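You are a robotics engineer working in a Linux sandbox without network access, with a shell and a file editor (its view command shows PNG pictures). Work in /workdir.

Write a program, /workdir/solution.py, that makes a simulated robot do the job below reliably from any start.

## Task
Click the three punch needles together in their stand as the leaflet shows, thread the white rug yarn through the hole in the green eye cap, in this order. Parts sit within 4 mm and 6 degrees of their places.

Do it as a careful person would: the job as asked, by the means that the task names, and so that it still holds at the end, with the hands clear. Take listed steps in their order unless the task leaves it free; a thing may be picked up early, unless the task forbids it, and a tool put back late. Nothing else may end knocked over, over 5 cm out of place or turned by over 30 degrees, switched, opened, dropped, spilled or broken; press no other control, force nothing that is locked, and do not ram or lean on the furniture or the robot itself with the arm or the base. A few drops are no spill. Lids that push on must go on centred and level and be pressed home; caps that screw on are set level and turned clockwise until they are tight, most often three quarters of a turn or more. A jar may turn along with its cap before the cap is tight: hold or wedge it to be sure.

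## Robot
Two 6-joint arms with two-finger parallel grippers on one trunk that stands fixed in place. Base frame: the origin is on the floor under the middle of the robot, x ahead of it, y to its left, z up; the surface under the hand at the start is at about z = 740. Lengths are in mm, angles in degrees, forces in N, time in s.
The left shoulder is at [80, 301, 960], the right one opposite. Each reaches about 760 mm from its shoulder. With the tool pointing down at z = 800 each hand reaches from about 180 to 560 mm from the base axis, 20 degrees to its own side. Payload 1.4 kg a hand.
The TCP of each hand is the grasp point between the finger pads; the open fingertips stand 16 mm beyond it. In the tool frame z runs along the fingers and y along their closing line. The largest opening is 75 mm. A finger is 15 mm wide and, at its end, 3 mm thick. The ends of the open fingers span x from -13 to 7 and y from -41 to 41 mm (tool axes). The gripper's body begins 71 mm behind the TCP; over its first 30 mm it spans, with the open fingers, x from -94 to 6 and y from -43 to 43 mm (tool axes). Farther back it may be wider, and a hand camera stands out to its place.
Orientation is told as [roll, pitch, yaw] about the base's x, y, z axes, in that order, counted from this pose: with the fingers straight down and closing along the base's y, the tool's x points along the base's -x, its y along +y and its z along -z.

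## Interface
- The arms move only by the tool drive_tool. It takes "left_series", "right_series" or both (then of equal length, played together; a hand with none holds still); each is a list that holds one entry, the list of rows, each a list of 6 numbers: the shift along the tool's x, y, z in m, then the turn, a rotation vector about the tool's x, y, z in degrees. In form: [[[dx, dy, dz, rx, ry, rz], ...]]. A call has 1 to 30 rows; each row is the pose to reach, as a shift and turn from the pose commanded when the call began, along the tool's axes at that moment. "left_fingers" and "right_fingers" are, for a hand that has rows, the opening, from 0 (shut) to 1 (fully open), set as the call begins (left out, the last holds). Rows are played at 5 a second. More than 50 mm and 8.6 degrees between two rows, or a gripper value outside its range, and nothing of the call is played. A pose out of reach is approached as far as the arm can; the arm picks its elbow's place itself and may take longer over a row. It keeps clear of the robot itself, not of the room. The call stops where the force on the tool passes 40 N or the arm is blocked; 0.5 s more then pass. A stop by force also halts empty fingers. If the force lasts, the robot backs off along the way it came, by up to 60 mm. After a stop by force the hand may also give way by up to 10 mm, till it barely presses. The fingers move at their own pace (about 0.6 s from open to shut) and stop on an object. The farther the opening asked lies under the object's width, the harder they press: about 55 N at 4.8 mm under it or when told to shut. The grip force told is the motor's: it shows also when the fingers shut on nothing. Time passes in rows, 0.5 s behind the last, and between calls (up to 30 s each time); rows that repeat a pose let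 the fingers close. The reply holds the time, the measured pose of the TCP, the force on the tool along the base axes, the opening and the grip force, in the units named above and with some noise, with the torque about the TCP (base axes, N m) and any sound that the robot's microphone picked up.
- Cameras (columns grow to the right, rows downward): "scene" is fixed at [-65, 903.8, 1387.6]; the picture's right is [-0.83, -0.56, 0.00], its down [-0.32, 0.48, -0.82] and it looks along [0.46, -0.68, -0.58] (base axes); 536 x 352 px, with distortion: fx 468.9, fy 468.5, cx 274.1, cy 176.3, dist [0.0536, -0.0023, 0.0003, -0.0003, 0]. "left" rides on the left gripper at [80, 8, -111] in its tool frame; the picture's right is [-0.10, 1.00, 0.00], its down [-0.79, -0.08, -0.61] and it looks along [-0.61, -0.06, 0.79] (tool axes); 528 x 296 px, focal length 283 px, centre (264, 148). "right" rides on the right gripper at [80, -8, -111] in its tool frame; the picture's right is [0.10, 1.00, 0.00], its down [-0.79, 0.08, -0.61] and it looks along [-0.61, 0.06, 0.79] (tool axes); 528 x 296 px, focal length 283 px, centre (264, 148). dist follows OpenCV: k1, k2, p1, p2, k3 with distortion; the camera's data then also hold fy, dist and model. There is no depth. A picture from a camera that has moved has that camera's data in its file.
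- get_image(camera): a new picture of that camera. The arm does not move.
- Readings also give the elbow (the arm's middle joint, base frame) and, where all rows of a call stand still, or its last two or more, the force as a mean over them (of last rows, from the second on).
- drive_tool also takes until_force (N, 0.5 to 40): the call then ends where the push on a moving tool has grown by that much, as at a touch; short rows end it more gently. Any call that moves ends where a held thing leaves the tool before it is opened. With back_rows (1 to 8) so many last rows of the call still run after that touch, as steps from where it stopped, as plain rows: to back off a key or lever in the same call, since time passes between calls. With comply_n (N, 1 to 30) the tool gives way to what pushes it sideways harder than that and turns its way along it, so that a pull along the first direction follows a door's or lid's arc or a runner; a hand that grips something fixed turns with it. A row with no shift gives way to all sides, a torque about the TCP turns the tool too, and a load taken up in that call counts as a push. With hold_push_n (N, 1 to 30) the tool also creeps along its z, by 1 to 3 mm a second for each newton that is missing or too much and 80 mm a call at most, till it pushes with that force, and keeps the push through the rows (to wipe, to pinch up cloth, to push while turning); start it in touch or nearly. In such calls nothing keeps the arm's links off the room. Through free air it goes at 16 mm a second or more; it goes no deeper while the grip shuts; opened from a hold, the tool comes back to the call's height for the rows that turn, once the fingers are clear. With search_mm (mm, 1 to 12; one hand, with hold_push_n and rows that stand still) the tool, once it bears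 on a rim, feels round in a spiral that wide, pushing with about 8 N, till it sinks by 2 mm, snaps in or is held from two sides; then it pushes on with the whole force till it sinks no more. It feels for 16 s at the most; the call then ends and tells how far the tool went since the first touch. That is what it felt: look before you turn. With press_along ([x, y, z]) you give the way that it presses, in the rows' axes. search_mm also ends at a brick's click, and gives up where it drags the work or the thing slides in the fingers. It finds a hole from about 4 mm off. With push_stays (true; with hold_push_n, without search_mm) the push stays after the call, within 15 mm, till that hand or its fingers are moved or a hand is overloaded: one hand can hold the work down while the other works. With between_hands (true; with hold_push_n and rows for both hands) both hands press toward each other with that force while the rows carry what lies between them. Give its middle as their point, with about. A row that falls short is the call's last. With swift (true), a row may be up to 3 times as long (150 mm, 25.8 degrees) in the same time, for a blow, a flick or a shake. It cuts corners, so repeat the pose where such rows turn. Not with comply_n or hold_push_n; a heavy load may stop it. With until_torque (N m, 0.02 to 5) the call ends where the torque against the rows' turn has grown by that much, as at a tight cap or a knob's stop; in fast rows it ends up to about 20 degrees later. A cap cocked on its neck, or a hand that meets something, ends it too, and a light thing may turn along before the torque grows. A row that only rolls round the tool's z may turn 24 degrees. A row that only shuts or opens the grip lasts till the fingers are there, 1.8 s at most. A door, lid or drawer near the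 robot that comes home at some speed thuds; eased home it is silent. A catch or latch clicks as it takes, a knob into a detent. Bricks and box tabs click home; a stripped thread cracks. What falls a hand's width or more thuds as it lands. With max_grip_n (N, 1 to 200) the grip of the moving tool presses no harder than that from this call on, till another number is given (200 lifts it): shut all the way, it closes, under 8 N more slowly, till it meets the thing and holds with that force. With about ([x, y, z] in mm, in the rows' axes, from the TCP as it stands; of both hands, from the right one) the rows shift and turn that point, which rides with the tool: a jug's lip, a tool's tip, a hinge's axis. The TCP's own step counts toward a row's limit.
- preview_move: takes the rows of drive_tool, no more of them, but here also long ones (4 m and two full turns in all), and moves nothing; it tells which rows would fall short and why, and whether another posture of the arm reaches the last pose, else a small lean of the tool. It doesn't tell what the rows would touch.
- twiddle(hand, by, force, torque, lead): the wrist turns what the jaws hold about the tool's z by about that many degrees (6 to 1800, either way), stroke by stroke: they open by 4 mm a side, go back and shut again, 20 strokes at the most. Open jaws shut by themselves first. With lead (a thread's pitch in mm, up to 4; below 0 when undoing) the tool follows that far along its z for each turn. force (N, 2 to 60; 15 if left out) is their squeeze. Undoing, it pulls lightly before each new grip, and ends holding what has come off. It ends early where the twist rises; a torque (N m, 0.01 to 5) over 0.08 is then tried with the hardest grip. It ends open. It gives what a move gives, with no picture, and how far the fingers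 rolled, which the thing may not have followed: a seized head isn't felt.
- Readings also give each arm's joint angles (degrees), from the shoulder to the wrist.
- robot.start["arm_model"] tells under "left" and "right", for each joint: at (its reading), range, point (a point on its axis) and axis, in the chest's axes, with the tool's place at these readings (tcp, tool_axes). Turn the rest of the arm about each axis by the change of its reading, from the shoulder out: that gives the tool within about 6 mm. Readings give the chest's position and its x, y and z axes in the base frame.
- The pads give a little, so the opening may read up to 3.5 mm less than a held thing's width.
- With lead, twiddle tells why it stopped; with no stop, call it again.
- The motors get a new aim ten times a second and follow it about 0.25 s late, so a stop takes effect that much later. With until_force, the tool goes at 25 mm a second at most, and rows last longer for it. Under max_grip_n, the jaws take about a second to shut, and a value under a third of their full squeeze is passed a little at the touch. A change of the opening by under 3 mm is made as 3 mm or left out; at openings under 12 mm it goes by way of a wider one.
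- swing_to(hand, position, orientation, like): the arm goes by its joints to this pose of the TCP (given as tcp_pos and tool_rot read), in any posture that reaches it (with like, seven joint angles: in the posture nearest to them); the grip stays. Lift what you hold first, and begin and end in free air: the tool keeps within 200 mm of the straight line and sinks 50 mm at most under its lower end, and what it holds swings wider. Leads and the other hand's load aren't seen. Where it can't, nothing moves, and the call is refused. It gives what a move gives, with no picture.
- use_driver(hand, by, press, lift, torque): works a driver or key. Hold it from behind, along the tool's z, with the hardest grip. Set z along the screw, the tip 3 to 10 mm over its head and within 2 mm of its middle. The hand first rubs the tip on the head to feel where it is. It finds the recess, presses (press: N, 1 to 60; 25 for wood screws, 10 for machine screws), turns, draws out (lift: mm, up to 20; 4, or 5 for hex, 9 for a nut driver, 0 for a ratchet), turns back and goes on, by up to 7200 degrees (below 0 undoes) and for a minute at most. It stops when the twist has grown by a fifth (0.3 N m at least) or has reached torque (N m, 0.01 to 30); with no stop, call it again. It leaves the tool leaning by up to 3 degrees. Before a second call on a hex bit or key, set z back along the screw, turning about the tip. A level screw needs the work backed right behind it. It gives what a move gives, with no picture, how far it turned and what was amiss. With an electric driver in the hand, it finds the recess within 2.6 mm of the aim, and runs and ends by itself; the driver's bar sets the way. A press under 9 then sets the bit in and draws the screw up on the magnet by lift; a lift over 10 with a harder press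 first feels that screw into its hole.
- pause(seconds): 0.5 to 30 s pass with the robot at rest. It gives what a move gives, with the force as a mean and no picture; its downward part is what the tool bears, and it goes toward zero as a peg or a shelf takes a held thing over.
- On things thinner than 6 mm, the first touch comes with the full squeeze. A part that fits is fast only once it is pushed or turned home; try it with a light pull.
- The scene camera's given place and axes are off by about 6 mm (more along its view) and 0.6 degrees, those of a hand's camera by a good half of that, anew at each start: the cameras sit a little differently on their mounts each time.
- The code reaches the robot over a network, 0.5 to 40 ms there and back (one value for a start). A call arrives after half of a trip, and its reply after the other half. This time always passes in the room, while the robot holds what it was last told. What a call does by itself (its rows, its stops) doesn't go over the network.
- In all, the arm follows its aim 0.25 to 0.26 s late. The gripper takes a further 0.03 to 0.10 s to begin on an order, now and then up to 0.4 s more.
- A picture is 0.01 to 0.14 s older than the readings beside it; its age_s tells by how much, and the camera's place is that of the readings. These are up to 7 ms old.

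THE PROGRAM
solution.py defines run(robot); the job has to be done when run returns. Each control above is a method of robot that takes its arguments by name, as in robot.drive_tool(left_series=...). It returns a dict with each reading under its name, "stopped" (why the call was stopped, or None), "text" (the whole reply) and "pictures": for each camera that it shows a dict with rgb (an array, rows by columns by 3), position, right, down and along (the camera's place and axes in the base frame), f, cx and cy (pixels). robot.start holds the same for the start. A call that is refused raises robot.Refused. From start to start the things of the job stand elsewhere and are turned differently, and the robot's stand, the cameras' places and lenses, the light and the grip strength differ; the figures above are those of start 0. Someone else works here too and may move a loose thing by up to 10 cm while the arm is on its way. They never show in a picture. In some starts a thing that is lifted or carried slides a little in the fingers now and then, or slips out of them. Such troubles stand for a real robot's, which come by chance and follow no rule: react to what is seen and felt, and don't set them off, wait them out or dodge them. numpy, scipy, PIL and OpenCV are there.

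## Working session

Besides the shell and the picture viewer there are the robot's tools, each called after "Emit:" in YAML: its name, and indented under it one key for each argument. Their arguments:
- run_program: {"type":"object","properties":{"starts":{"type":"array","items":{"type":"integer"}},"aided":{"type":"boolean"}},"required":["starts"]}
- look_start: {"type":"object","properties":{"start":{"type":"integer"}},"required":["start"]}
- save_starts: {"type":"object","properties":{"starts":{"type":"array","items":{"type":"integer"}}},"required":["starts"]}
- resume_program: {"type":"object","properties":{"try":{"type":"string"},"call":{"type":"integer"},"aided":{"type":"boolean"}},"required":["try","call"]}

Start 0 reads:
time: 0.0
left_tcp_pos: [350.4, 327.1, 974.8]
left_tool_rot: [0.6, -0.9, -0.8]
left_ft_force: [-0.1, -0.6, 0.9]
left_ft_torque: [0.02, 0.02, 0.0]
left_finger_gap: 74.9
left_grasp_force: 0.0
left_joint angles: [-4.3, 12.9, 0.0, 91.2, 74.9, 90.6, -5.1]
left_elbow: [139.0, 306.0, 1217.0]
right_tcp_pos: [272.5, 4.4, 977.1]
right_tool_rot: [1.0, -0.2, 0.3]
right_ft_force: [-0.9, -0.4, 0.3]
right_ft_torque: [-0.02, 0.03, 0.03]
right_finger_gap: 74.9
right_grasp_force: 0.0
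right_joint angles: [49.7, 28.0, 0.0, 70.2, 80.9, 89.5, 49.4]
right_elbow: [153.0, -190.0, 1193.0]
chest position: [-0.1, 0.2, 960.1]
chest axes: [[1.0, -0.0002, 0.0], [0.0002, 1.0, 0.0], [0.0, 0.0, 1.0]]
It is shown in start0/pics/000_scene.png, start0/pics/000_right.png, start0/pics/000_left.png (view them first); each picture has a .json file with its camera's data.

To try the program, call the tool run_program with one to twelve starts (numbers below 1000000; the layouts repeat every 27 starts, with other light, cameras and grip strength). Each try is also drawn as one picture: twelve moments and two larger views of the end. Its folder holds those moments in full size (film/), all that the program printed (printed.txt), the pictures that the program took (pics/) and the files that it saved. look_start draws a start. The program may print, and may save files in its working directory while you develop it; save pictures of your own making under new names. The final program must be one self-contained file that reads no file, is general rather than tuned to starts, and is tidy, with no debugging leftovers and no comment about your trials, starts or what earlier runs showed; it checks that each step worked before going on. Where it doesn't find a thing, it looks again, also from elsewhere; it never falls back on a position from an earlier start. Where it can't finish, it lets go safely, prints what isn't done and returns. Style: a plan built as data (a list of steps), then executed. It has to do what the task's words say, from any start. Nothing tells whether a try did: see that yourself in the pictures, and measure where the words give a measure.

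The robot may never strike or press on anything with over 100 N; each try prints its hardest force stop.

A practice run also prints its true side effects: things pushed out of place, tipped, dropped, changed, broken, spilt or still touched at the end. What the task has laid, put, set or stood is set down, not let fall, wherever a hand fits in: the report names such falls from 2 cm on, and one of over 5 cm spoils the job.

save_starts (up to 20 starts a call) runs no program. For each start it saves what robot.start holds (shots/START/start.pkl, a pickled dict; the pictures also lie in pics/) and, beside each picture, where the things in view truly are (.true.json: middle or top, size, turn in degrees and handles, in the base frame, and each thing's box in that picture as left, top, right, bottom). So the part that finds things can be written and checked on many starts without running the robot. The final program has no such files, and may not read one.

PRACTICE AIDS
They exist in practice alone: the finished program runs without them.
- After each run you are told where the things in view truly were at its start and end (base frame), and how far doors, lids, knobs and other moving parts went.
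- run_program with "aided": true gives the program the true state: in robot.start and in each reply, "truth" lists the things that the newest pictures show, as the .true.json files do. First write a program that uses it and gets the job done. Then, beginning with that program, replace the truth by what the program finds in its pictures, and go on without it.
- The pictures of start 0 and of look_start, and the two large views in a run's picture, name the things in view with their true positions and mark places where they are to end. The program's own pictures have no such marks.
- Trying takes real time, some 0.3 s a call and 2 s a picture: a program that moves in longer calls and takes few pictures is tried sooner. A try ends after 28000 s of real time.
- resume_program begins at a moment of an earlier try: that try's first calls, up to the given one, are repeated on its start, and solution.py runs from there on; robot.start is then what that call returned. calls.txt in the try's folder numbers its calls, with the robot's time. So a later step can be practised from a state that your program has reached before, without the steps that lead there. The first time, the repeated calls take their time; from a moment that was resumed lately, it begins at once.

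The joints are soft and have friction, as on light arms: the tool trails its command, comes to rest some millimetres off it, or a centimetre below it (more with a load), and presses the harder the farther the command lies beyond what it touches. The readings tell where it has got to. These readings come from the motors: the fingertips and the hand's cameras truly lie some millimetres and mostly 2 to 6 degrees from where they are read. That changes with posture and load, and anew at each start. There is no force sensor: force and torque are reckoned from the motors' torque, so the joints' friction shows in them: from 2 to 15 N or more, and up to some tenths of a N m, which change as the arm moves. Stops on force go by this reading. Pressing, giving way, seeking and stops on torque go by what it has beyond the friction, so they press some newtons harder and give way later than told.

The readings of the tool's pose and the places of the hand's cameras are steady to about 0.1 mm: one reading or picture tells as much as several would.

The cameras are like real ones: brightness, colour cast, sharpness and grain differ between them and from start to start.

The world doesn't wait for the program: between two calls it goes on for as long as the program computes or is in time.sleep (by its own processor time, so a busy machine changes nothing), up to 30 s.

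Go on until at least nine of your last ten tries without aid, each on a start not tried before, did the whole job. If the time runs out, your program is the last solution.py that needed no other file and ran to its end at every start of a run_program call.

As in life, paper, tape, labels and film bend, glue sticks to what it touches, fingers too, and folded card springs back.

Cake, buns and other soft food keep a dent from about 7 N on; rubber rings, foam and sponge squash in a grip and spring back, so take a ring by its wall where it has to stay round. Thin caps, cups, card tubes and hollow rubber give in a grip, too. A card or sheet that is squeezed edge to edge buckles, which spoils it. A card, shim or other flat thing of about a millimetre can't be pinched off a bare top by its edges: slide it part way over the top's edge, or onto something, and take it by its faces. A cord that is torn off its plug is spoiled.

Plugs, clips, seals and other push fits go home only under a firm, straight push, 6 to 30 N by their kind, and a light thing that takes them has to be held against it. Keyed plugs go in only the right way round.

```bash
cd /workdir; ls -laR . | head -60; cat start0/pics/*.json; nproc; free -g; python3 -V
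```

```text
.:
total 16
drwxr-xr-x  4 agent agent 4096 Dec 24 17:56 .
drwxr-xr-x 22 root  root  4096 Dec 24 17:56 ..
drwxr-xr-x  2 agent agent 4096 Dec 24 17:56 pics
drwxr-xr-x  3 agent agent 4096 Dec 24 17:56 start0

./pics:
total 8
drwxr-xr-x 2 agent agent 4096 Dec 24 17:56 .
drwxr-xr-x 4 agent agent 4096 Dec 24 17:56 ..

./start0:
total 12
drwxr-xr-x 3 agent agent 4096 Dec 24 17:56 .
drwxr-xr-x 4 agent agent 4096 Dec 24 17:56 ..
drwxr-xr-x 2 agent agent 4096 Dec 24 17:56 pics

./start0/pics:
total 788
drwxr-xr-x 2 agent agent   4096 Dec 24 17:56 .
drwxr-xr-x 3 agent agent   4096 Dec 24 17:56 ..
-rw-r--r-- 1 agent agent    197 Jan  1  1970 000_left.json
-rw-r--r-- 1 agent agent 252911 Jan  1  1970 000_left.png
-rw-r--r-- 1 agent agent    194 Jan  1  1970 000_right.json
-rw-r--r-- 1 agent agent 255801 Jan  1  1970 000_right.png
-rw-r--r-- 1 agent agent    275 Jan  1  1970 000_scene.json
-rw-r--r-- 1 agent agent 272751 Jan  1  1970 000_scene.png
{"position": [267.8, 335.3, 1085.1], "right": [0.1108, 0.9937, 0.0136], "down": [0.7766, -0.0951, 0.6228], "along": [0.6202, -0.0585, -0.7822], "f": 282.7, "cx": 264.0, "cy": 148.0, "age_s": 0.077}{"position": [192.5, -5.4, 1087.9], "right": [-0.1028, 0.9946, 0.0175], "down": [0.7856, 0.0703, 0.6147], "along": [0.6101, 0.077, -0.7885], "f": 282.7, "cx": 264.0, "cy": 148.0, "age_s": 0.085}{"position": [-65.0, 903.8, 1387.6], "right": [-0.829, -0.5593, 0.0], "down": [-0.3236, 0.4797, -0.8156], "along": [0.4561, -0.6761, -0.5787], "f": 468.9, "cx": 274.1, "cy": 176.3, "fy": 468.5, "dist": [0.0536, -0.0023, 0.0003, -0.0003, 0], "model": "radial", "age_s": 0.082}2
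               total        used        free      shared  buff/cache   available
Mem:               3           0           3           0           0           3
Swap:              0           0           0
Python 3.13.15
```

View /workdir/start0/pics/000_scene.png

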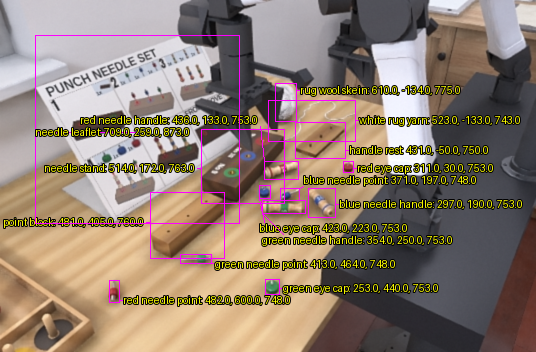

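View /workdir/start0/pics/000_right.png

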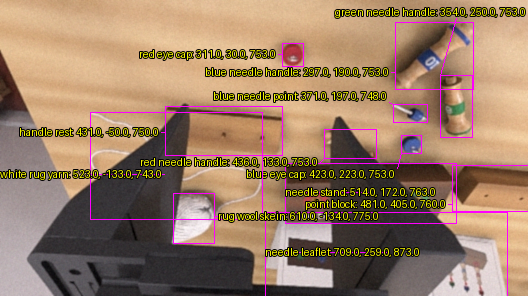

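View /workdir/start0/pics/000_left.png

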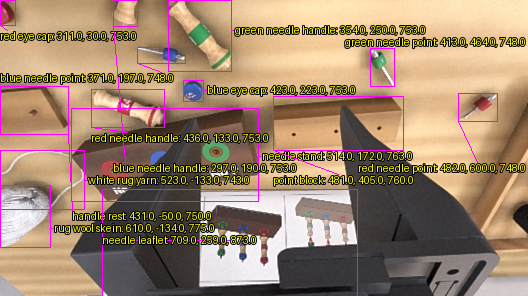

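Emit:
save_starts:
  starts: [0,1,2,3,4,5,6,7,8,9,10,11,12,13]

```text
shots/0: start.pkl, pics/000_scene.true.json, pics/000_right.true.json, pics/000_left.true.json
shots/1: start.pkl, pics/000_scene.true.json, pics/000_right.true.json, pics/000_left.true.json
shots/2: start.pkl, pics/000_scene.true.json, pics/000_right.true.json, pics/000_left.true.json
shots/3: start.pkl, pics/000_scene.true.json, pics/000_right.true.json, pics/000_left.true.json
shots/4: start.pkl, pics/000_scene.true.json, pics/000_right.true.json, pics/000_left.true.json
shots/5: start.pkl, pics/000_scene.true.json, pics/000_right.true.json, pics/000_left.true.json
shots/6: start.pkl, pics/000_scene.true.json, pics/000_right.true.json, pics/000_left.true.json
shots/7: start.pkl, pics/000_scene.true.json, pics/000_right.true.json, pics/000_left.true.json
shots/8: start.pkl, pics/000_scene.true.json, pics/000_right.true.json, pics/000_left.true.json
shots/9: start.pkl, pics/000_scene.true.json, pics/000_right.true.json, pics/000_left.true.json
shots/10: start.pkl, pics/000_scene.true.json, pics/000_right.true.json, pics/000_left.true.json
shots/11: start.pkl, pics/000_scene.true.json, pics/000_right.true.json, pics/000_left.true.json
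shots/12: start.pkl, pics/000_scene.true.json, pics/000_right.true.json, pics/000_left.true.json
shots/13: start.pkl, pics/000_scene.true.json, pics/000_right.true.json, pics/000_left.true.json
```

Emit:
look_start:
  start: 1

```text
time: 0.0
left_tcp_pos: [209.9, 515.9, 975.1]
left_tool_rot: [1.5, -0.1, 0.2]
left_ft_force: [0.5, -0.4, 0.5]
left_ft_torque: [0.02, 0.01, -0.01]
left_finger_gap: 74.9
left_grasp_force: 0.1
left_joint angles: [-47.6, 2.9, 0.0, 102.7, 73.2, 91.0, -47.4]
left_elbow: [82.9, 325.1, 1224.2]
right_tcp_pos: [271.4, -21.4, 976.5]
right_tool_rot: [0.9, 0.0, 0.2]
right_ft_force: [0.2, 0.6, 0.0]
right_ft_torque: [0.03, -0.01, 0.01]
right_finger_gap: 74.9
right_grasp_force: 0.1
right_joint angles: [47.2, 23.1, 0.0, 77.5, 78.8, 89.4, 47.0]
right_elbow: [144.1, -209.1, 1203.1]
chest position: [0.2, 0.1, 959.9]
chest axes: [[1.0, -0.0002, 0.0], [0.0002, 1.0, 0.0], [0.0, 0.0, 1.0]]
pictures: runs/002_start1/pics/000_scene.png, runs/002_start1/pics/000_right.png, runs/002_start1/pics/000_left.png
```

```bash
cd /workdir; ls shots/0 shots/0/pics; python3 -c "
import json
for c in ['scene','left']:
  d=json.load(open(f'shots/0/pics/000_{c}.true.json'))
  print(json.dumps(d)[:6000] if not isinstance(d,list) else '\n'.join(json.dumps(x) for x in d))
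import pickle
s=pickle.load(open('shots/0/start.pkl','rb'))
for k,v in s.items():
  if k!='pictures': print(k,':',v)
print({c:{k:(v if k!='rgb' else v.shape) for k,v in p.items()} for c,p in s['pictures'].items()})
"; pip list 2>/dev/null; which gcc g++ cc
```

```text
shots/0:
pics
start.pkl

shots/0/pics:
000_left.json
000_left.png
000_left.true.json
000_right.json
000_right.png
000_right.true.json
000_scene.json
000_scene.png
000_scene.true.json
{"time_s": 0.0, "things": [{"name": "needle stand", "centre": [514.0, 172.0, 763.0], "size": [240.0, 90.0, 46.0], "yaw": 98.0, "tilt": 0, "foot_top_z": [740.0, 786.0], "box": [201, 129, 284, 203]}, {"name": "red needle point", "centre": [482.0, 600.0, 748.0], "size": [16.0, 16.0, 51.0], "yaw": 48.0, "tilt": 90, "foot_top_z": [739.0, 757.0], "box": [109, 280, 119, 302]}, {"name": "blue needle point", "centre": [371.0, 197.0, 748.0], "size": [16.0, 16.0, 55.0], "yaw": 162.0, "tilt": 90, "foot_top_z": [740.0, 756.0], "box": [280, 188, 299, 200]}, {"name": "green needle point", "centre": [413.0, 464.0, 748.0], "size": [16.0, 16.0, 58.0], "yaw": -56.0, "tilt": 90, "foot_top_z": [738.0, 757.0], "box": [180, 254, 211, 263]}, {"name": "red needle handle", "centre": [436.0, 133.0, 753.0], "size": [30.0, 30.0, 90.0], "yaw": -32.0, "tilt": 93, "foot_top_z": [731.0, 776.0], "box": [264, 161, 298, 179]}, {"name": "red eye cap", "centre": [311.0, 30.0, 753.0], "size": [25.0, 25.0, 26.0], "yaw": -177.0, "tilt": 0, "foot_top_z": [740.0, 766.0], "box": [343, 161, 353, 172]}, {"name": "blue needle handle", "centre": [297.0, 190.0, 753.0], "size": [30.0, 30.0, 90.0], "yaw": -122.0, "tilt": 93, "foot_top_z": [736.0, 771.0], "box": [308, 188, 335, 217]}, {"name": "blue eye cap", "centre": [423.0, 223.0, 753.0], "size": [25.0, 25.0, 26.0], "yaw": -4.0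, "tilt": 0, "foot_top_z": [740.0, 766.0], "box": [259, 185, 270, 198]}, {"name": "green needle handle", "centre": [354.0, 250.0, 753.0], "size": [30.0, 30.0, 90.0], "yaw": 129.0, "tilt": 93, "foot_top_z": [732.0, 775.0], "box": [262, 200, 305, 213]}, {"name": "green eye cap", "centre": [253.0, 440.0, 753.0], "size": [25.0, 25.0, 26.0], "yaw": 20.0, "tilt": 0, "foot_top_z": [740.0, 766.0], "box": [265, 279, 279, 294]}, {"name": "white rug yarn", "centre": [523.0, -133.0, 743.0], "corners": [[603.0, -63.0, 756.0], [523.0, 10.0, 741.0], [424.0, -241.0, 741.0], [534.0, -262.0, 741.0]], "top_z": 773.0, "box": [268, 100, 355, 141]}, {"name": "point block", "centre": [481.0, 405.0, 760.0], "size": [160.0, 48.0, 40.0], "yaw": -90.0, "tilt": 0, "foot_top_z": [740.0, 780.0], "box": [150, 192, 224, 258]}, {"name": "handle rest", "centre": [431.0, -50.0, 750.0], "size": [160.0, 60.0, 21.0], "yaw": -90.0, "tilt": 0, "foot_top_z": [740.0, 761.0], "box": [295, 122, 345, 158]}, {"name": "needle leaflet", "centre": [709.0, 259.0, 873.0], "size": [420.0, 193.0, 265.0], "yaw": -94.0, "tilt": 0, "foot_top_z": [740.0, 1005.0], "box": [35, 35, 239, 223]}, {"name": "rug wool skein", "centre": [610.0, -134.0, 775.0], "size": [147.0, 78.0, 70.0], "yaw": -60.0, "tilt": 0, "foot_top_z": [740.0, 810.0], "box": [275, 83, 296, 121]}]}
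{"time_s": 0.0, "things": [{"name": "needle stand", "centre": [514.0, 172.0, 763.0], "size": [240.0, 90.0, 46.0], "yaw": 98.0, "tilt": 0, "foot_top_z": [740.0, 786.0], "box": [71, 108, 258, 201]}, {"name": "red needle point", "centre": [482.0, 600.0, 748.0], "size": [16.0, 16.0, 51.0], "yaw": 48.0, "tilt": 90, "foot_top_z": [739.0, 757.0], "box": [458, 93, 497, 121]}, {"name": "blue needle point", "centre": [371.0, 197.0, 748.0], "size": [16.0, 16.0, 55.0], "yaw": 162.0, "tilt": 90, "foot_top_z": [740.0, 756.0], "box": [137, 47, 185, 63]}, {"name": "green needle point", "centre": [413.0, 464.0, 748.0], "size": [16.0, 16.0, 58.0], "yaw": -56.0, "tilt": 90, "foot_top_z": [738.0, 757.0], "box": [370, 48, 394, 86]}, {"name": "red needle handle", "centre": [436.0, 133.0, 753.0], "size": [30.0, 30.0, 90.0], "yaw": -32.0, "tilt": 93, "foot_top_z": [731.0, 776.0], "box": [91, 89, 164, 127]}, {"name": "red eye cap", "centre": [311.0, 30.0, 753.0], "size": [25.0, 25.0, 26.0], "yaw": -177.0, "tilt": 0, "foot_top_z": [740.0, 766.0], "box": [0, 0, 15, 25]}, {"name": "blue needle handle", "centre": [297.0, 190.0, 753.0], "size": [30.0, 30.0, 90.0], "yaw": -122.0, "tilt": 93, "foot_top_z": [736.0, 771.0], "box": [113, 0, 137, 26]}, {"name": "blue eye cap", "centre": [423.0, 223.0, 753.0], "size": [25.0, 25.0, 26.0], "yaw": -4.0, "tilt": 0, "foot_top_z": [740.0, 766.0], "box": [183, 80, 203, 101]}, {"name": "green needle handle", "centre": [354.0, 250.0, 753.0], "size": [30.0, 30.0, 90.0], "yaw": 129.0, "tilt": 93, "foot_top_z": [732.0, 775.0], "box": [168, 0, 231, 71]}, {"name": "green eye cap", "centre": [253.0, 440.0, 753.0], "size": [25.0, 25.0, 26.0], "yaw": 20.0, "tilt": 0, "foot_top_z": [740.0, 766.0]}, {"name": "white rug yarn", "centre": [523.0, -133.0, 743.0], "corners": [[603.0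, -63.0, 756.0], [523.0, 10.0, 741.0], [424.0, -241.0, 741.0], [534.0, -262.0, 741.0]], "top_z": 773.0, "box": [0, 150, 84, 209]}, {"name": "point block", "centre": [481.0, 405.0, 760.0], "size": [160.0, 48.0, 40.0], "yaw": -90.0, "tilt": 0, "foot_top_z": [740.0, 780.0], "box": [273, 96, 403, 150]}, {"name": "handle rest", "centre": [431.0, -50.0, 750.0], "size": [160.0, 60.0, 21.0], "yaw": -90.0, "tilt": 0, "foot_top_z": [740.0, 761.0], "box": [0, 86, 68, 134]}, {"name": "needle leaflet", "centre": [709.0, 259.0, 873.0], "size": [420.0, 193.0, 265.0], "yaw": -94.0, "tilt": 0, "foot_top_z": [740.0, 1005.0], "box": [102, 189, 357, 296]}, {"name": "rug wool skein", "centre": [610.0, -134.0, 775.0], "size": [147.0, 78.0, 70.0], "yaw": -60.0, "tilt": 0, "foot_top_z": [740.0, 810.0], "box": [0, 185, 50, 247]}]}
stopped : None
text : time: 0.0
left_tcp_pos: [350.4, 327.1, 974.8]
left_tool_rot: [0.6, -0.9, -0.8]
left_ft_force: [-0.1, -0.6, 0.9]
left_ft_torque: [0.02, 0.02, 0.0]
left_finger_gap: 74.9
left_grasp_force: 0.0
left_joint angles: [-4.3, 12.9, 0.0, 91.2, 74.9, 90.6, -5.1]
left_elbow: [139.0, 306.0, 1217.0]
right_tcp_pos: [272.5, 4.4, 977.1]
right_tool_rot: [1.0, -0.2, 0.3]
right_ft_force: [-0.9, -0.4, 0.3]
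right_ft_torque: [-0.02, 0.03, 0.03]
right_finger_gap: 74.9
right_grasp_force: 0.0
right_joint angles: [49.7, 28.0, 0.0, 70.2, 80.9, 89.5, 49.4]
right_elbow: [153.0, -190.0, 1193.0]
chest position: [-0.1, 0.2, 960.1]
chest axes: [[1.0, -0.0002, 0.0], [0.0002, 1.0, 0.0], [0.0, 0.0, 1.0]]
time : 0.0
left_tcp_pos : [350.4, 327.1, 974.8]
left_tool_rot : [0.6, -0.9, -0.8]
left_ft_force : [-0.1, -0.6, 0.9]
left_ft_torque : [0.02, 0.02, 0.0]
left_finger_gap : 74.9
left_grasp_force : 0.0
left_joint angles : [-4.3, 12.9, 0.0, 91.2, 74.9, 90.6, -5.1]
left_elbow : [139.0, 306.0, 1217.0]
right_tcp_pos : [272.5, 4.4, 977.1]
right_tool_rot : [1.0, -0.2, 0.3]
right_ft_force : [-0.9, -0.4, 0.3]
right_ft_torque : [-0.02, 0.03, 0.03]
right_finger_gap : 74.9
right_grasp_force : 0.0
right_joint angles : [49.7, 28.0, 0.0, 70.2, 80.9, 89.5, 49.4]
right_elbow : [153.0, -190.0, 1193.0]
chest position : [-0.1, 0.2, 960.1]
chest axes : [[1.0, -0.0002, 0.0], [0.0002, 1.0, 0.0], [0.0, 0.0, 1.0]]
arm_model : {'left': {'at': [-4.28, 12.91, 0.0, 91.17, 74.92, 90.56, -5.06], 'range': [[-148.0, 173.0], [-88.0, 118.0], [0.0, 0.0], [2.0, 175.0], [-88.0, 88.0], [2.0, 178.0], [-118.0, 118.0]], 'point': [[60.0, 300.0, -40.9], [79.9, 301.5, 0.0], [79.9, 301.5, 0.0], [138.8, 305.9, 257.3], [390.3, 324.7, 255.9], [431.0, 327.7, 182.6], [392.2, 325.2, 146.6]], 'axis': [[0.0, 0.0, -1.0], [-0.0746, 0.9972, 0.0], [0.0, 0.0, 0.0], [-0.0746, 0.9972, 0.0], [-0.0746, 0.9972, 0.0], [0.9971, 0.0746, 0.0174], [-0.0166, -0.011, 0.9998]], 'slides': [False, False, False, False, False, False, False], 'tcp': [350.4, 327.2, 14.9], 'tool_axes': [[-0.9998, 0.0137, -0.0165], [0.0135, 0.9998, 0.0112], [0.0166, 0.011, -0.9998]]}, 'right': {'at': [49.7, 27.97, 0.0, 70.24, 80.93, 89.51, 49.39], 'range': [[-148.0, 173.0], [-88.0, 118.0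], [0.0, 0.0], [2.0, 175.0], [-88.0, 88.0], [2.0, 178.0], [-118.0, 118.0]], 'point': [[60.0, -300.0, -40.9], [72.9, -284.7, 0.0], [72.9, -284.7, 0.0], [153.0, -190.3, 233.2], [315.4, 1.2, 257.6], [341.7, 32.1, 184.2], [316.2, 2.6, 148.3]], 'axis': [[0.0, 0.0, 1.0], [-0.7627, 0.6468, 0.0], [0.0, 0.0, 0.0], [-0.7627, 0.6468, 0.0], [-0.7627, 0.6468, 0.0], [-0.6467, -0.7626, -0.015], [0.0032, 0.017, -0.9999]], 'slides': [False, False, False, False, False, False, False], 'tcp': [272.6, 4.6, 17.1], 'tool_axes': [[-1.0, -0.0055, -0.0033], [-0.0055, 0.9998, 0.0169], [0.0032, 0.017, -0.9999]]}}
{'scene': {'position': array([ -65. ,  903.8, 1387.6]), 'right': array([-0.829 , -0.5593,  0.    ]), 'down': array([-0.3236,  0.4797, -0.8156]), 'along': array([ 0.4561, -0.6761, -0.5787]), 'f': 468.9, 'cx': 274.1, 'cy': 176.3, 'fy': 468.5, 'dist': array([ 0.0536, -0.0023,  0.0003, -0.0003,  0.    ]), 'model': 'radial', 'age_s': 0.082, 'rgb': (352, 536, 3)}, 'right': {'position': array([ 192.5,   -5.4, 1087.9]), 'right': array([-0.1028,  0.9946,  0.0175]), 'down': array([0.7856, 0.0703, 0.6147]), 'along': array([ 0.6101,  0.077 , -0.7885]), 'f': 282.7, 'cx': 264.0, 'cy': 148.0, 'age_s': 0.085, 'rgb': (296, 528, 3)}, 'left': {'position': array([ 267.8,  335.3, 1085.1]), 'right': array([0.1108, 0.9937, 0.0136]), 'down': array([ 0.7766, -0.0951,  0.6228]), 'along': array([ 0.6202, -0.0585, -0.7822]), 'f': 282.7, 'cx': 264.0, 'cy': 148.0, 'age_s': 0.077, 'rgb': (296, 528, 3)}}which: no gcc in (/usr/local/sbin:/usr/local/bin:/usr/sbin:/usr/bin:/sbin:/bin)
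which: no g++ in (/usr/local/sbin:/usr/local/bin:/usr/sbin:/usr/bin:/sbin:/bin)
which: no cc in (/usr/local/sbin:/usr/local/bin:/usr/sbin:/usr/bin:/sbin:/bin)
```

```bash
cd /workdir; mkdir -p v; python3 -c "
from PIL import Image
for c in ['scene','left','right']:
  im=Image.open(f'shots/0/pics/000_{c}.png'); im.resize((im.width*3,im.height*3),Image.LANCZOS).save(f'v/{c}.png')
"
```

```text
(no output)
```

View /workdir/v/scene.png

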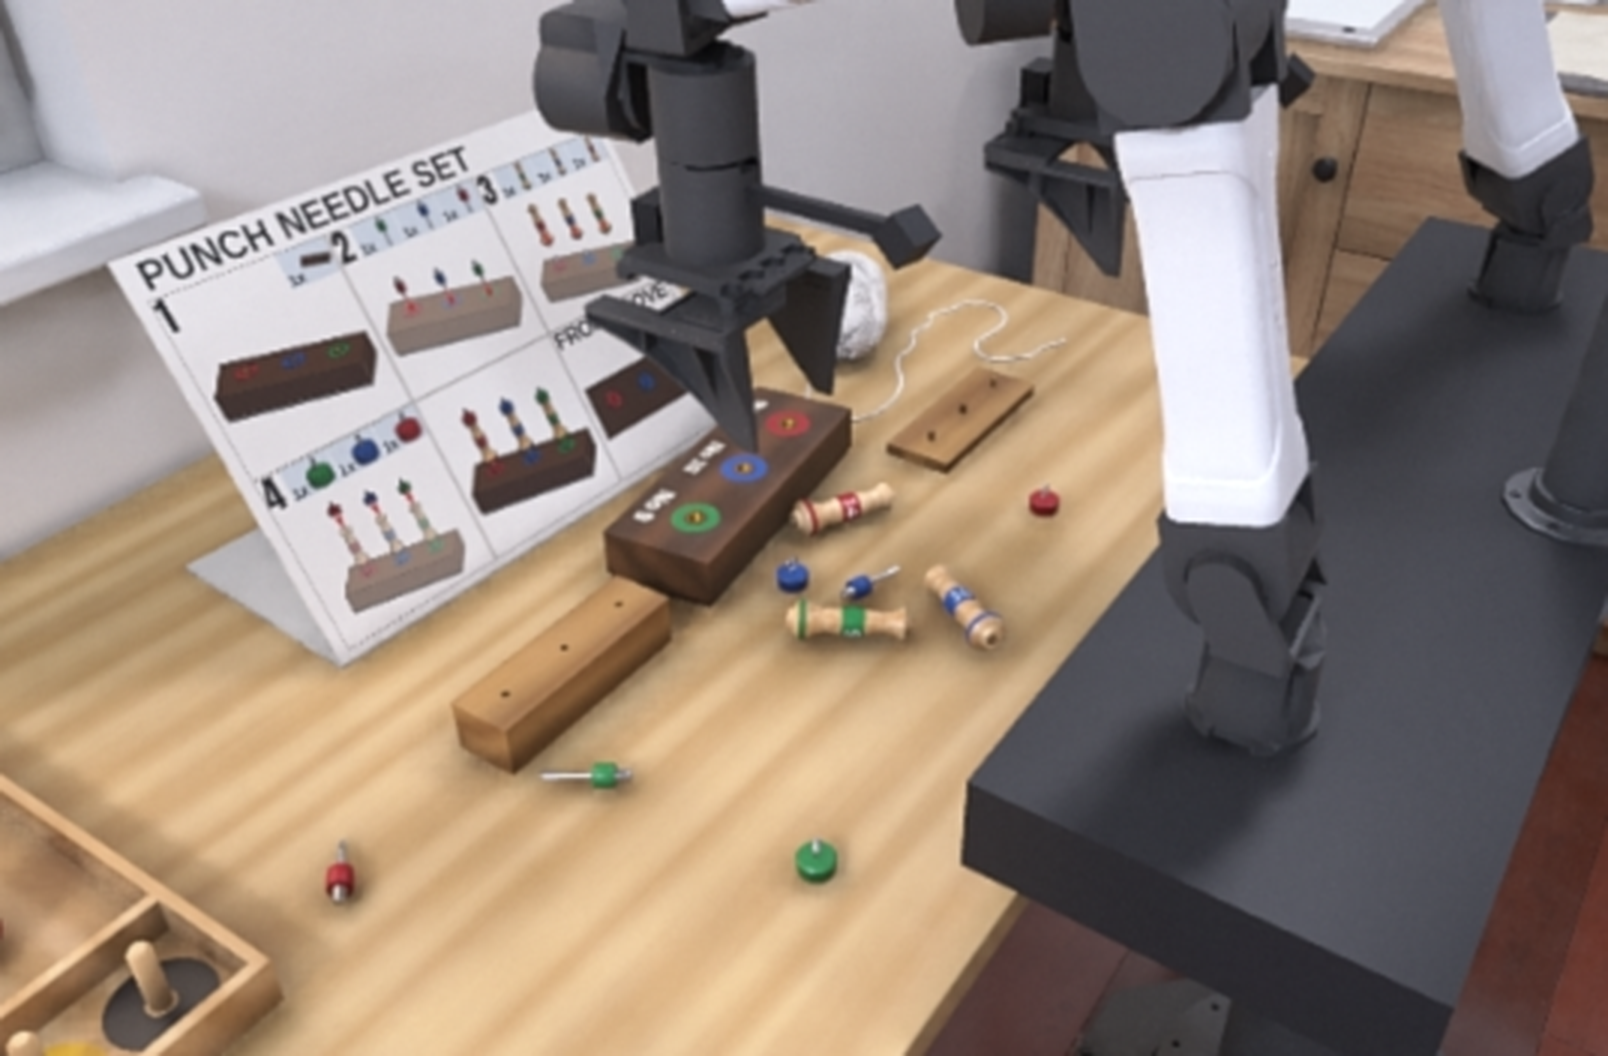

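View /workdir/v/left.png

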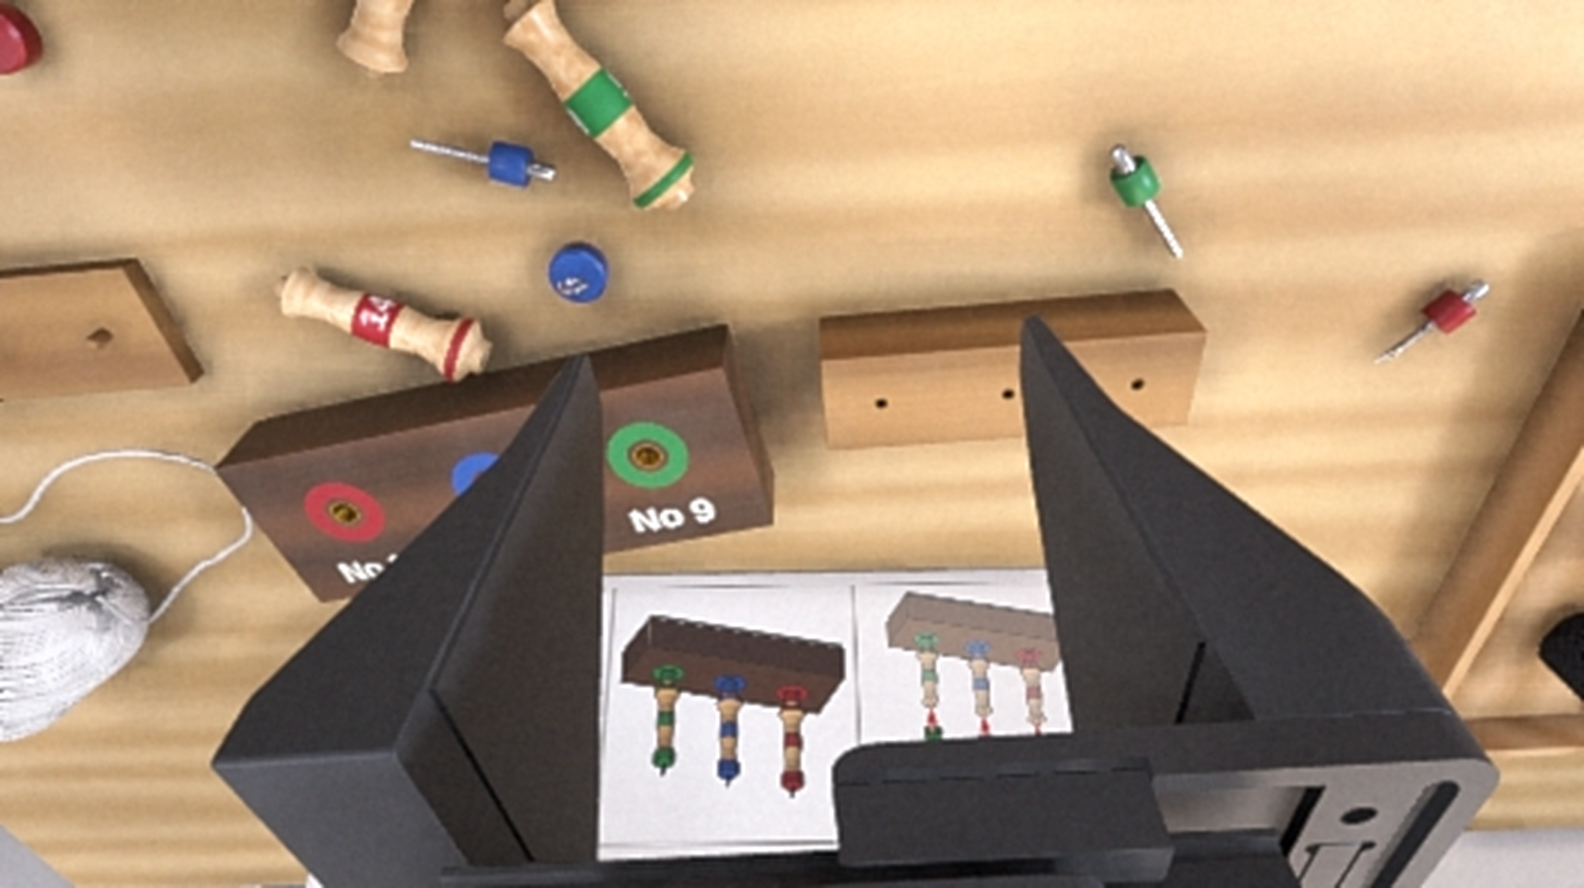

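Emit:
save_starts:
  starts: [14,15,16,17,18,19,20,21,22,23,24,25,26]

```text
shots/14: start.pkl, pics/000_scene.true.json, pics/000_right.true.json, pics/000_left.true.json
shots/15: start.pkl, pics/000_scene.true.json, pics/000_right.true.json, pics/000_left.true.json
shots/16: start.pkl, pics/000_scene.true.json, pics/000_right.true.json, pics/000_left.true.json
shots/17: start.pkl, pics/000_scene.true.json, pics/000_right.true.json, pics/000_left.true.json
shots/18: start.pkl, pics/000_scene.true.json, pics/000_right.true.json, pics/000_left.true.json
shots/19: start.pkl, pics/000_scene.true.json, pics/000_right.true.json, pics/000_left.true.json
shots/20: start.pkl, pics/000_scene.true.json, pics/000_right.true.json, pics/000_left.true.json
shots/21: start.pkl, pics/000_scene.true.json, pics/000_right.true.json, pics/000_left.true.json
shots/22: start.pkl, pics/000_scene.true.json, pics/000_right.true.json, pics/000_left.true.json
shots/23: start.pkl, pics/000_scene.true.json, pics/000_right.true.json, pics/000_left.true.json
shots/24: start.pkl, pics/000_scene.true.json, pics/000_right.true.json, pics/000_left.true.json
shots/25: start.pkl, pics/000_scene.true.json, pics/000_right.true.json, pics/000_left.true.json
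shots/26: start.pkl, pics/000_scene.true.json, pics/000_right.true.json, pics/000_left.true.json
```

```bash
cd /workdir; python3 -c "
from PIL import Image
for k in range(3):
  W=Image.new('RGB',(536*3,352*3))
  for i in range(9):
    im=Image.open(f'shots/{k*9+i}/pics/000_scene.png'); W.paste(im,((i%3)*536,(i//3)*352))
  W.save(f'v/all{k}.png')
"
python3 -c "
import json
for s in range(27):
  d=json.load(open(f'shots/{s}/pics/000_scene.true.json'))
  print('---',s)
  for t in d['things']:
    print('  ',t['name'],t['centre'],t.get('size'),t.get('yaw'),t.get('tilt'),t.get('corners',''))
" | head -120
```

```text
--- 0
   needle stand [514.0, 172.0, 763.0] [240.0, 90.0, 46.0] 98.0 0 
   red needle point [482.0, 600.0, 748.0] [16.0, 16.0, 51.0] 48.0 90 
   blue needle point [371.0, 197.0, 748.0] [16.0, 16.0, 55.0] 162.0 90 
   green needle point [413.0, 464.0, 748.0] [16.0, 16.0, 58.0] -56.0 90 
   red needle handle [436.0, 133.0, 753.0] [30.0, 30.0, 90.0] -32.0 93 
   red eye cap [311.0, 30.0, 753.0] [25.0, 25.0, 26.0] -177.0 0 
   blue needle handle [297.0, 190.0, 753.0] [30.0, 30.0, 90.0] -122.0 93 
   blue eye cap [423.0, 223.0, 753.0] [25.0, 25.0, 26.0] -4.0 0 
   green needle handle [354.0, 250.0, 753.0] [30.0, 30.0, 90.0] 129.0 93 
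   green eye cap [253.0, 440.0, 753.0] [25.0, 25.0, 26.0] 20.0 0 
   white rug yarn [523.0, -133.0, 743.0] None None None [[603.0, -63.0, 756.0], [523.0, 10.0, 741.0], [424.0, -241.0, 741.0], [534.0, -262.0, 741.0]]
   point block [481.0, 405.0, 760.0] [160.0, 48.0, 40.0] -90.0 0 
   handle rest [431.0, -50.0, 750.0] [160.0, 60.0, 21.0] -90.0 0 
   needle leaflet [709.0, 259.0, 873.0] [420.0, 193.0, 265.0] -94.0 0 
   rug wool skein [610.0, -134.0, 775.0] [147.0, 78.0, 70.0] -60.0 0 
--- 1
   needle stand [450.0, 218.0, 763.0] [240.0, 90.0, 46.0] -7.0 0 
   red needle point [506.0, 464.0, 748.0] [16.0, 16.0, 51.0] 131.0 90 
   blue needle point [653.0, 502.0, 748.0] [16.0, 16.0, 55.0] 6.0 90 
   green needle point [425.0, 331.0, 748.0] [16.0, 16.0, 58.0] 66.0 90 
   red needle handle [442.0, -5.0, 753.0] [30.0, 30.0, 90.0] -88.0 93 
   red eye cap [371.0, 445.0, 753.0] [25.0, 25.0, 26.0] -154.0 0 
   blue needle handle [707.0, 165.0, 753.0] [30.0, 30.0, 90.0] 87.0 93 
   blue eye cap [675.0, 244.0, 753.0] [25.0, 25.0, 26.0] -30.0 0 
   green needle handle [431.0, 66.0, 753.0] [30.0, 30.0, 90.0] -24.0 93 
   green eye cap [417.0, 433.0, 753.0] [25.0, 25.0, 26.0] 177.0 0 
   white rug yarn [657.0, -64.0, 742.0] None None None [[733.0, 10.0, 764.0], [614.0, 74.0, 741.0], [594.0, -194.0, 741.0], [705.0, -182.0, 741.0]]
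   handle rest [531.0, 0.0, 750.0] [160.0, 60.0, 21.0] -90.0 0 
--- 2
   needle stand [460.0, 79.0, 763.0] [240.0, 90.0, 46.0] -1.0 0 
   red needle point [567.0, 187.0, 748.0] [16.0, 16.0, 51.0] -150.0 90 
   blue needle point [594.0, 211.0, 748.0] [16.0, 16.0, 55.0] 149.0 90 
   green needle point [652.0, 135.0, 748.0] [16.0, 16.0, 58.0] 105.0 90 
   red needle handle [463.0, -75.0, 753.0] [30.0, 30.0, 90.0] 180.0 93 
   red eye cap [509.0, 267.0, 753.0] [25.0, 25.0, 26.0] 21.0 0 
   blue needle handle [647.0, 43.0, 753.0] [30.0, 30.0, 90.0] 60.0 93 
   blue eye cap [447.0, 410.0, 753.0] [25.0, 25.0, 26.0] 101.0 0 
   green needle handle [438.0, -164.0, 753.0] [30.0, 30.0, 90.0] -40.0 93 
   green eye cap [419.0, 291.0, 753.0] [25.0, 25.0, 26.0] 167.0 0 
   white rug yarn [625.0, -180.0, 742.0] None None None [[715.0, -125.0, 764.0], [614.0, -36.0, 741.0], [535.0, -292.0, 741.0], [646.0, -306.0, 741.0]]
   handle rest [531.0, -100.0, 750.0] [160.0, 60.0, 21.0] -90.0 0 
   point block [581.0, 355.0, 760.0] [160.0, 48.0, 40.0] -90.0 0 
--- 3
   needle stand [359.0, 187.0, 763.0] [240.0, 90.0, 46.0] -53.0 0 
   red needle point [449.0, 394.0, 748.0] [16.0, 16.0, 51.0] 77.0 90 
   blue needle point [399.0, 370.0, 748.0] [16.0, 16.0, 55.0] 42.0 90 
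   green needle point [611.0, 508.0, 748.0] [16.0, 16.0, 58.0] -13.0 90 
   red needle handle [465.0, 24.0, 753.0] [30.0, 30.0, 90.0] 9.0 93 
   red eye cap [530.0, 190.0, 753.0] [25.0, 25.0, 26.0] 33.0 0 
   blue needle handle [444.0, -206.0, 753.0] [30.0, 30.0, 90.0] -64.0 93 
   blue eye cap [366.0, 513.0, 753.0] [25.0, 25.0, 26.0] 180.0 0 
   green needle handle [527.0, 60.0, 753.0] [30.0, 30.0, 90.0] 72.0 93 
   green eye cap [504.0, 530.0, 753.0] [25.0, 25.0, 26.0] 125.0 0 
   white rug yarn [628.0, -162.0, 760.0] None None None [[758.0, -119.0, 807.0], [748.0, -22.0, 777.0], [474.0, -235.0, 741.0], [563.0, -267.0, 741.0]]
   handle rest [408.0, -58.0, 750.0] [160.0, 60.0, 21.0] -99.0 0 
   point block [531.0, 405.0, 760.0] [160.0, 48.0, 40.0] -90.0 0 
--- 4
   needle stand [347.0, 202.0, 763.0] [240.0, 90.0, 46.0] 12.0 0 
   red needle point [581.0, 202.0, 748.0] [16.0, 16.0, 51.0] -16.0 90 
   blue needle point [453.0, 92.0, 748.0] [16.0, 16.0, 55.0] 28.0 90 
   green needle point [317.0, 534.0, 748.0] [16.0, 16.0, 58.0] -170.0 90 
   red needle handle [574.0, -9.0, 753.0] [30.0, 30.0, 90.0] -113.0 93 
   red eye cap [425.0, 343.0, 753.0] [25.0, 25.0, 26.0] -14.0 0 
   blue needle handle [391.0, -45.0, 753.0] [30.0, 30.0, 90.0] 152.0 93 
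   blue eye cap [334.0, 316.0, 753.0] [25.0, 25.0, 26.0] 102.0 0 
   green needle handle [446.0, -203.0, 753.0] [30.0, 30.0, 90.0] -103.0 93 
   green eye cap [559.0, 50.0, 753.0] [25.0, 25.0, 26.0] 154.0 0 
   white rug yarn [608.0, -145.0, 742.0] None None None [[702.0, -97.0, 764.0], [607.0, -1.0, 741.0], [510.0, -251.0, 741.0], [620.0, -273.0, 741.0]]
   handle rest [481.0, -50.0, 750.0] [160.0, 60.0, 21.0] -90.0 0 
   point block [531.0, 405.0, 760.0] [160.0, 48.0, 40.0] -90.0 0 
   rug wool skein [702.0, -175.0, 775.0] [147.0, 78.0, 70.0] -90.0 0 
--- 5
   needle stand [446.0, 230.0, 763.0] [240.0, 90.0, 46.0] -90.0 0 
   red needle point [316.0, 458.0, 748.0] [16.0, 16.0, 51.0] 81.0 90 
   blue needle point [554.0, 544.0, 748.0] [16.0, 16.0, 55.0] -117.0 90 
   green needle point [253.0, 390.0, 748.0] [16.0, 16.0, 58.0] -142.0 90 
   red needle handle [566.0, 115.0, 753.0] [30.0, 30.0, 90.0] -64.0 93 
   red eye cap [586.0, 299.0, 753.0] [25.0, 25.0, 26.0] 80.0 0 
   blue needle handle [324.0, 165.0, 753.0] [30.0, 30.0, 90.0] 115.0 93 
   blue eye cap [539.0, 276.0, 753.0] [25.0, 25.0, 26.0] -38.0 0 
   green needle handle [531.0, 188.0, 753.0] [30.0, 30.0, 90.0] 126.0 93 
   green eye cap [344.0, 20.0, 753.0] [25.0, 25.0, 26.0] -54.0 0 
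   white rug yarn [427.0, -126.0, 745.0] None None None [[530.0, -110.0, 741.0], [528.0, -94.0, 741.0], [260.0, -146.0, 755.0], [261.0, -166.0, 774.0]]
   rug wool skein [335.0, -161.0, 773.0] [147.0, 78.0, 70.0] 4.0 163 
   handle rest [431.0, 0.0, 750.0] [160.0, 60.0, 21.0] -90.0 0 
   point block [481.0, 455.0, 760.0] [160.0, 48.0, 40.0] -90.0 0 
--- 6
   needle stand [446.0, 130.0, 763.0] [240.0, 90.0, 46.0] -90.0 0 
   red needle point [630.0, 407.0, 748.0] [16.0, 16.0, 51.0] -60.0 90 
   blue needle point [323.0, 397.0, 748.0] [16.0, 16.0, 55.0] -146.0 90 
   green needle point [387.0, 350.0, 748.0] [16.0, 16.0, 58.0] 7.0 90 
   red needle handle [324.0, -2.0, 753.0] [30.0, 30.0, 90.0] 156.0 93 
   red eye cap [336.0, 328.0, 753.0] [25.0, 25.0, 26.0] -69.0 0 
   blue needle handle [533.0, -15.0, 753.0] [30.0, 30.0, 90.0] -88.0 93 
   blue eye cap [542.0, 196.0, 753.0] [25.0, 25.0, 26.0] 34.0 0 
   green needle handle [551.0, 122.0, 753.0] [30.0, 30.0, 90.0] -97.0 93 
   green eye cap [303.0, 130.0, 753.0] [25.0, 25.0, 26.0] -55.0 0 
   white rug yarn [499.0, -168.0, 742.0] None None None [[596.0, -128.0, 764.0], [510.0, -24.0, 741.0], [392.0, -265.0, 741.0], [499.0, -296.0, 741.0]]
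   handle rest [431.0, -100.0, 750.0] [160.0, 60.0, 21.0] -90.0 0 
   point block [481.0, 355.0, 760.0] [160.0, 48.0, 40.0] -90.0 0 
   rug wool skein [590.0, -206.0, 775.0] [147.0, 78.0, 70.0] -95.0 0 
--- 7
   needle stand [491.0, 80.0, 763.0] [240.0, 90.0, 46.0] -92.0 0 
   red needle point [390.0, 322.0, 748.0] [16.0, 16.0, 51.0] -175.0 90 
   blue needle point [364.0, 70.0, 748.0] [16.0, 16.0, 55.0] 77.0 90 
   green needle point [517.0, 316.0, 775.0] [16.0, 16.0, 58.0] 168.0 2 
   red needle handle [585.0, 125.0, 753.0] [30.0, 30.0, 90.0] 40.0 93 
   red eye cap [595.0, 395.0, 753.0] [25.0, 25.0, 26.0] 56.0 0 
   blue needle handle [403.0, 149.0, 753.0] [30.0, 30.0, 90.0] -8.0 93 
   blue eye cap [563.0, 275.0, 753.0] [25.0, 25.0, 26.0] -54.0 0 
   green needle handle [601.0, 1.0, 753.0] [30.0, 30.0, 90.0] 0.0 93 
   green eye cap [699.0, 345.0, 753.0] [25.0, 25.0, 26.0] -122.0 0 
   white rug yarn [592.0, -223.0, 742.0] None None None [[689.0, -182.0, 764.0], [602.0, -79.0, 741.0], [487.0, -322.0, 741.0], [595.0, -351.0, 741.0]]
   point block [490.0, 338.0, 760.0] [160.0, 48.0, 40.0] -90.0 0 
   handle rest [481.0, -150.0, 750.0] [160.0, 60.0, 21.0] -90.0 0 
--- 8
   needle stand [342.0, 175.0, 763.0] [240.0, 90.0, 46.0] 76.0 0 
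   red needle point [695.0, 449.0, 748.0] [16.0, 16.0, 51.0] -86.0 90 
   blue needle point [565.0, 529.0, 748.0] [16.0, 16.0, 55.0] 50.0 90 Traceback (most recent call last):
  File "<string>", line 7, in <module>
    print('  ',t['name'],t['centre'],t.get('size'),t.get('yaw'),t.get('tilt'),t.get('corners',''))
    ~~~~~^^^^^^^^^^^^^^^^^^^^^^^^^^^^^^^^^^^^^^^^^^^^^^^^^^^^^^^^^^^^^^^^^^^^^^^^^^^^^^^^^^^^^^^^^
BrokenPipeError: [Errno 32] Broken pipe
```

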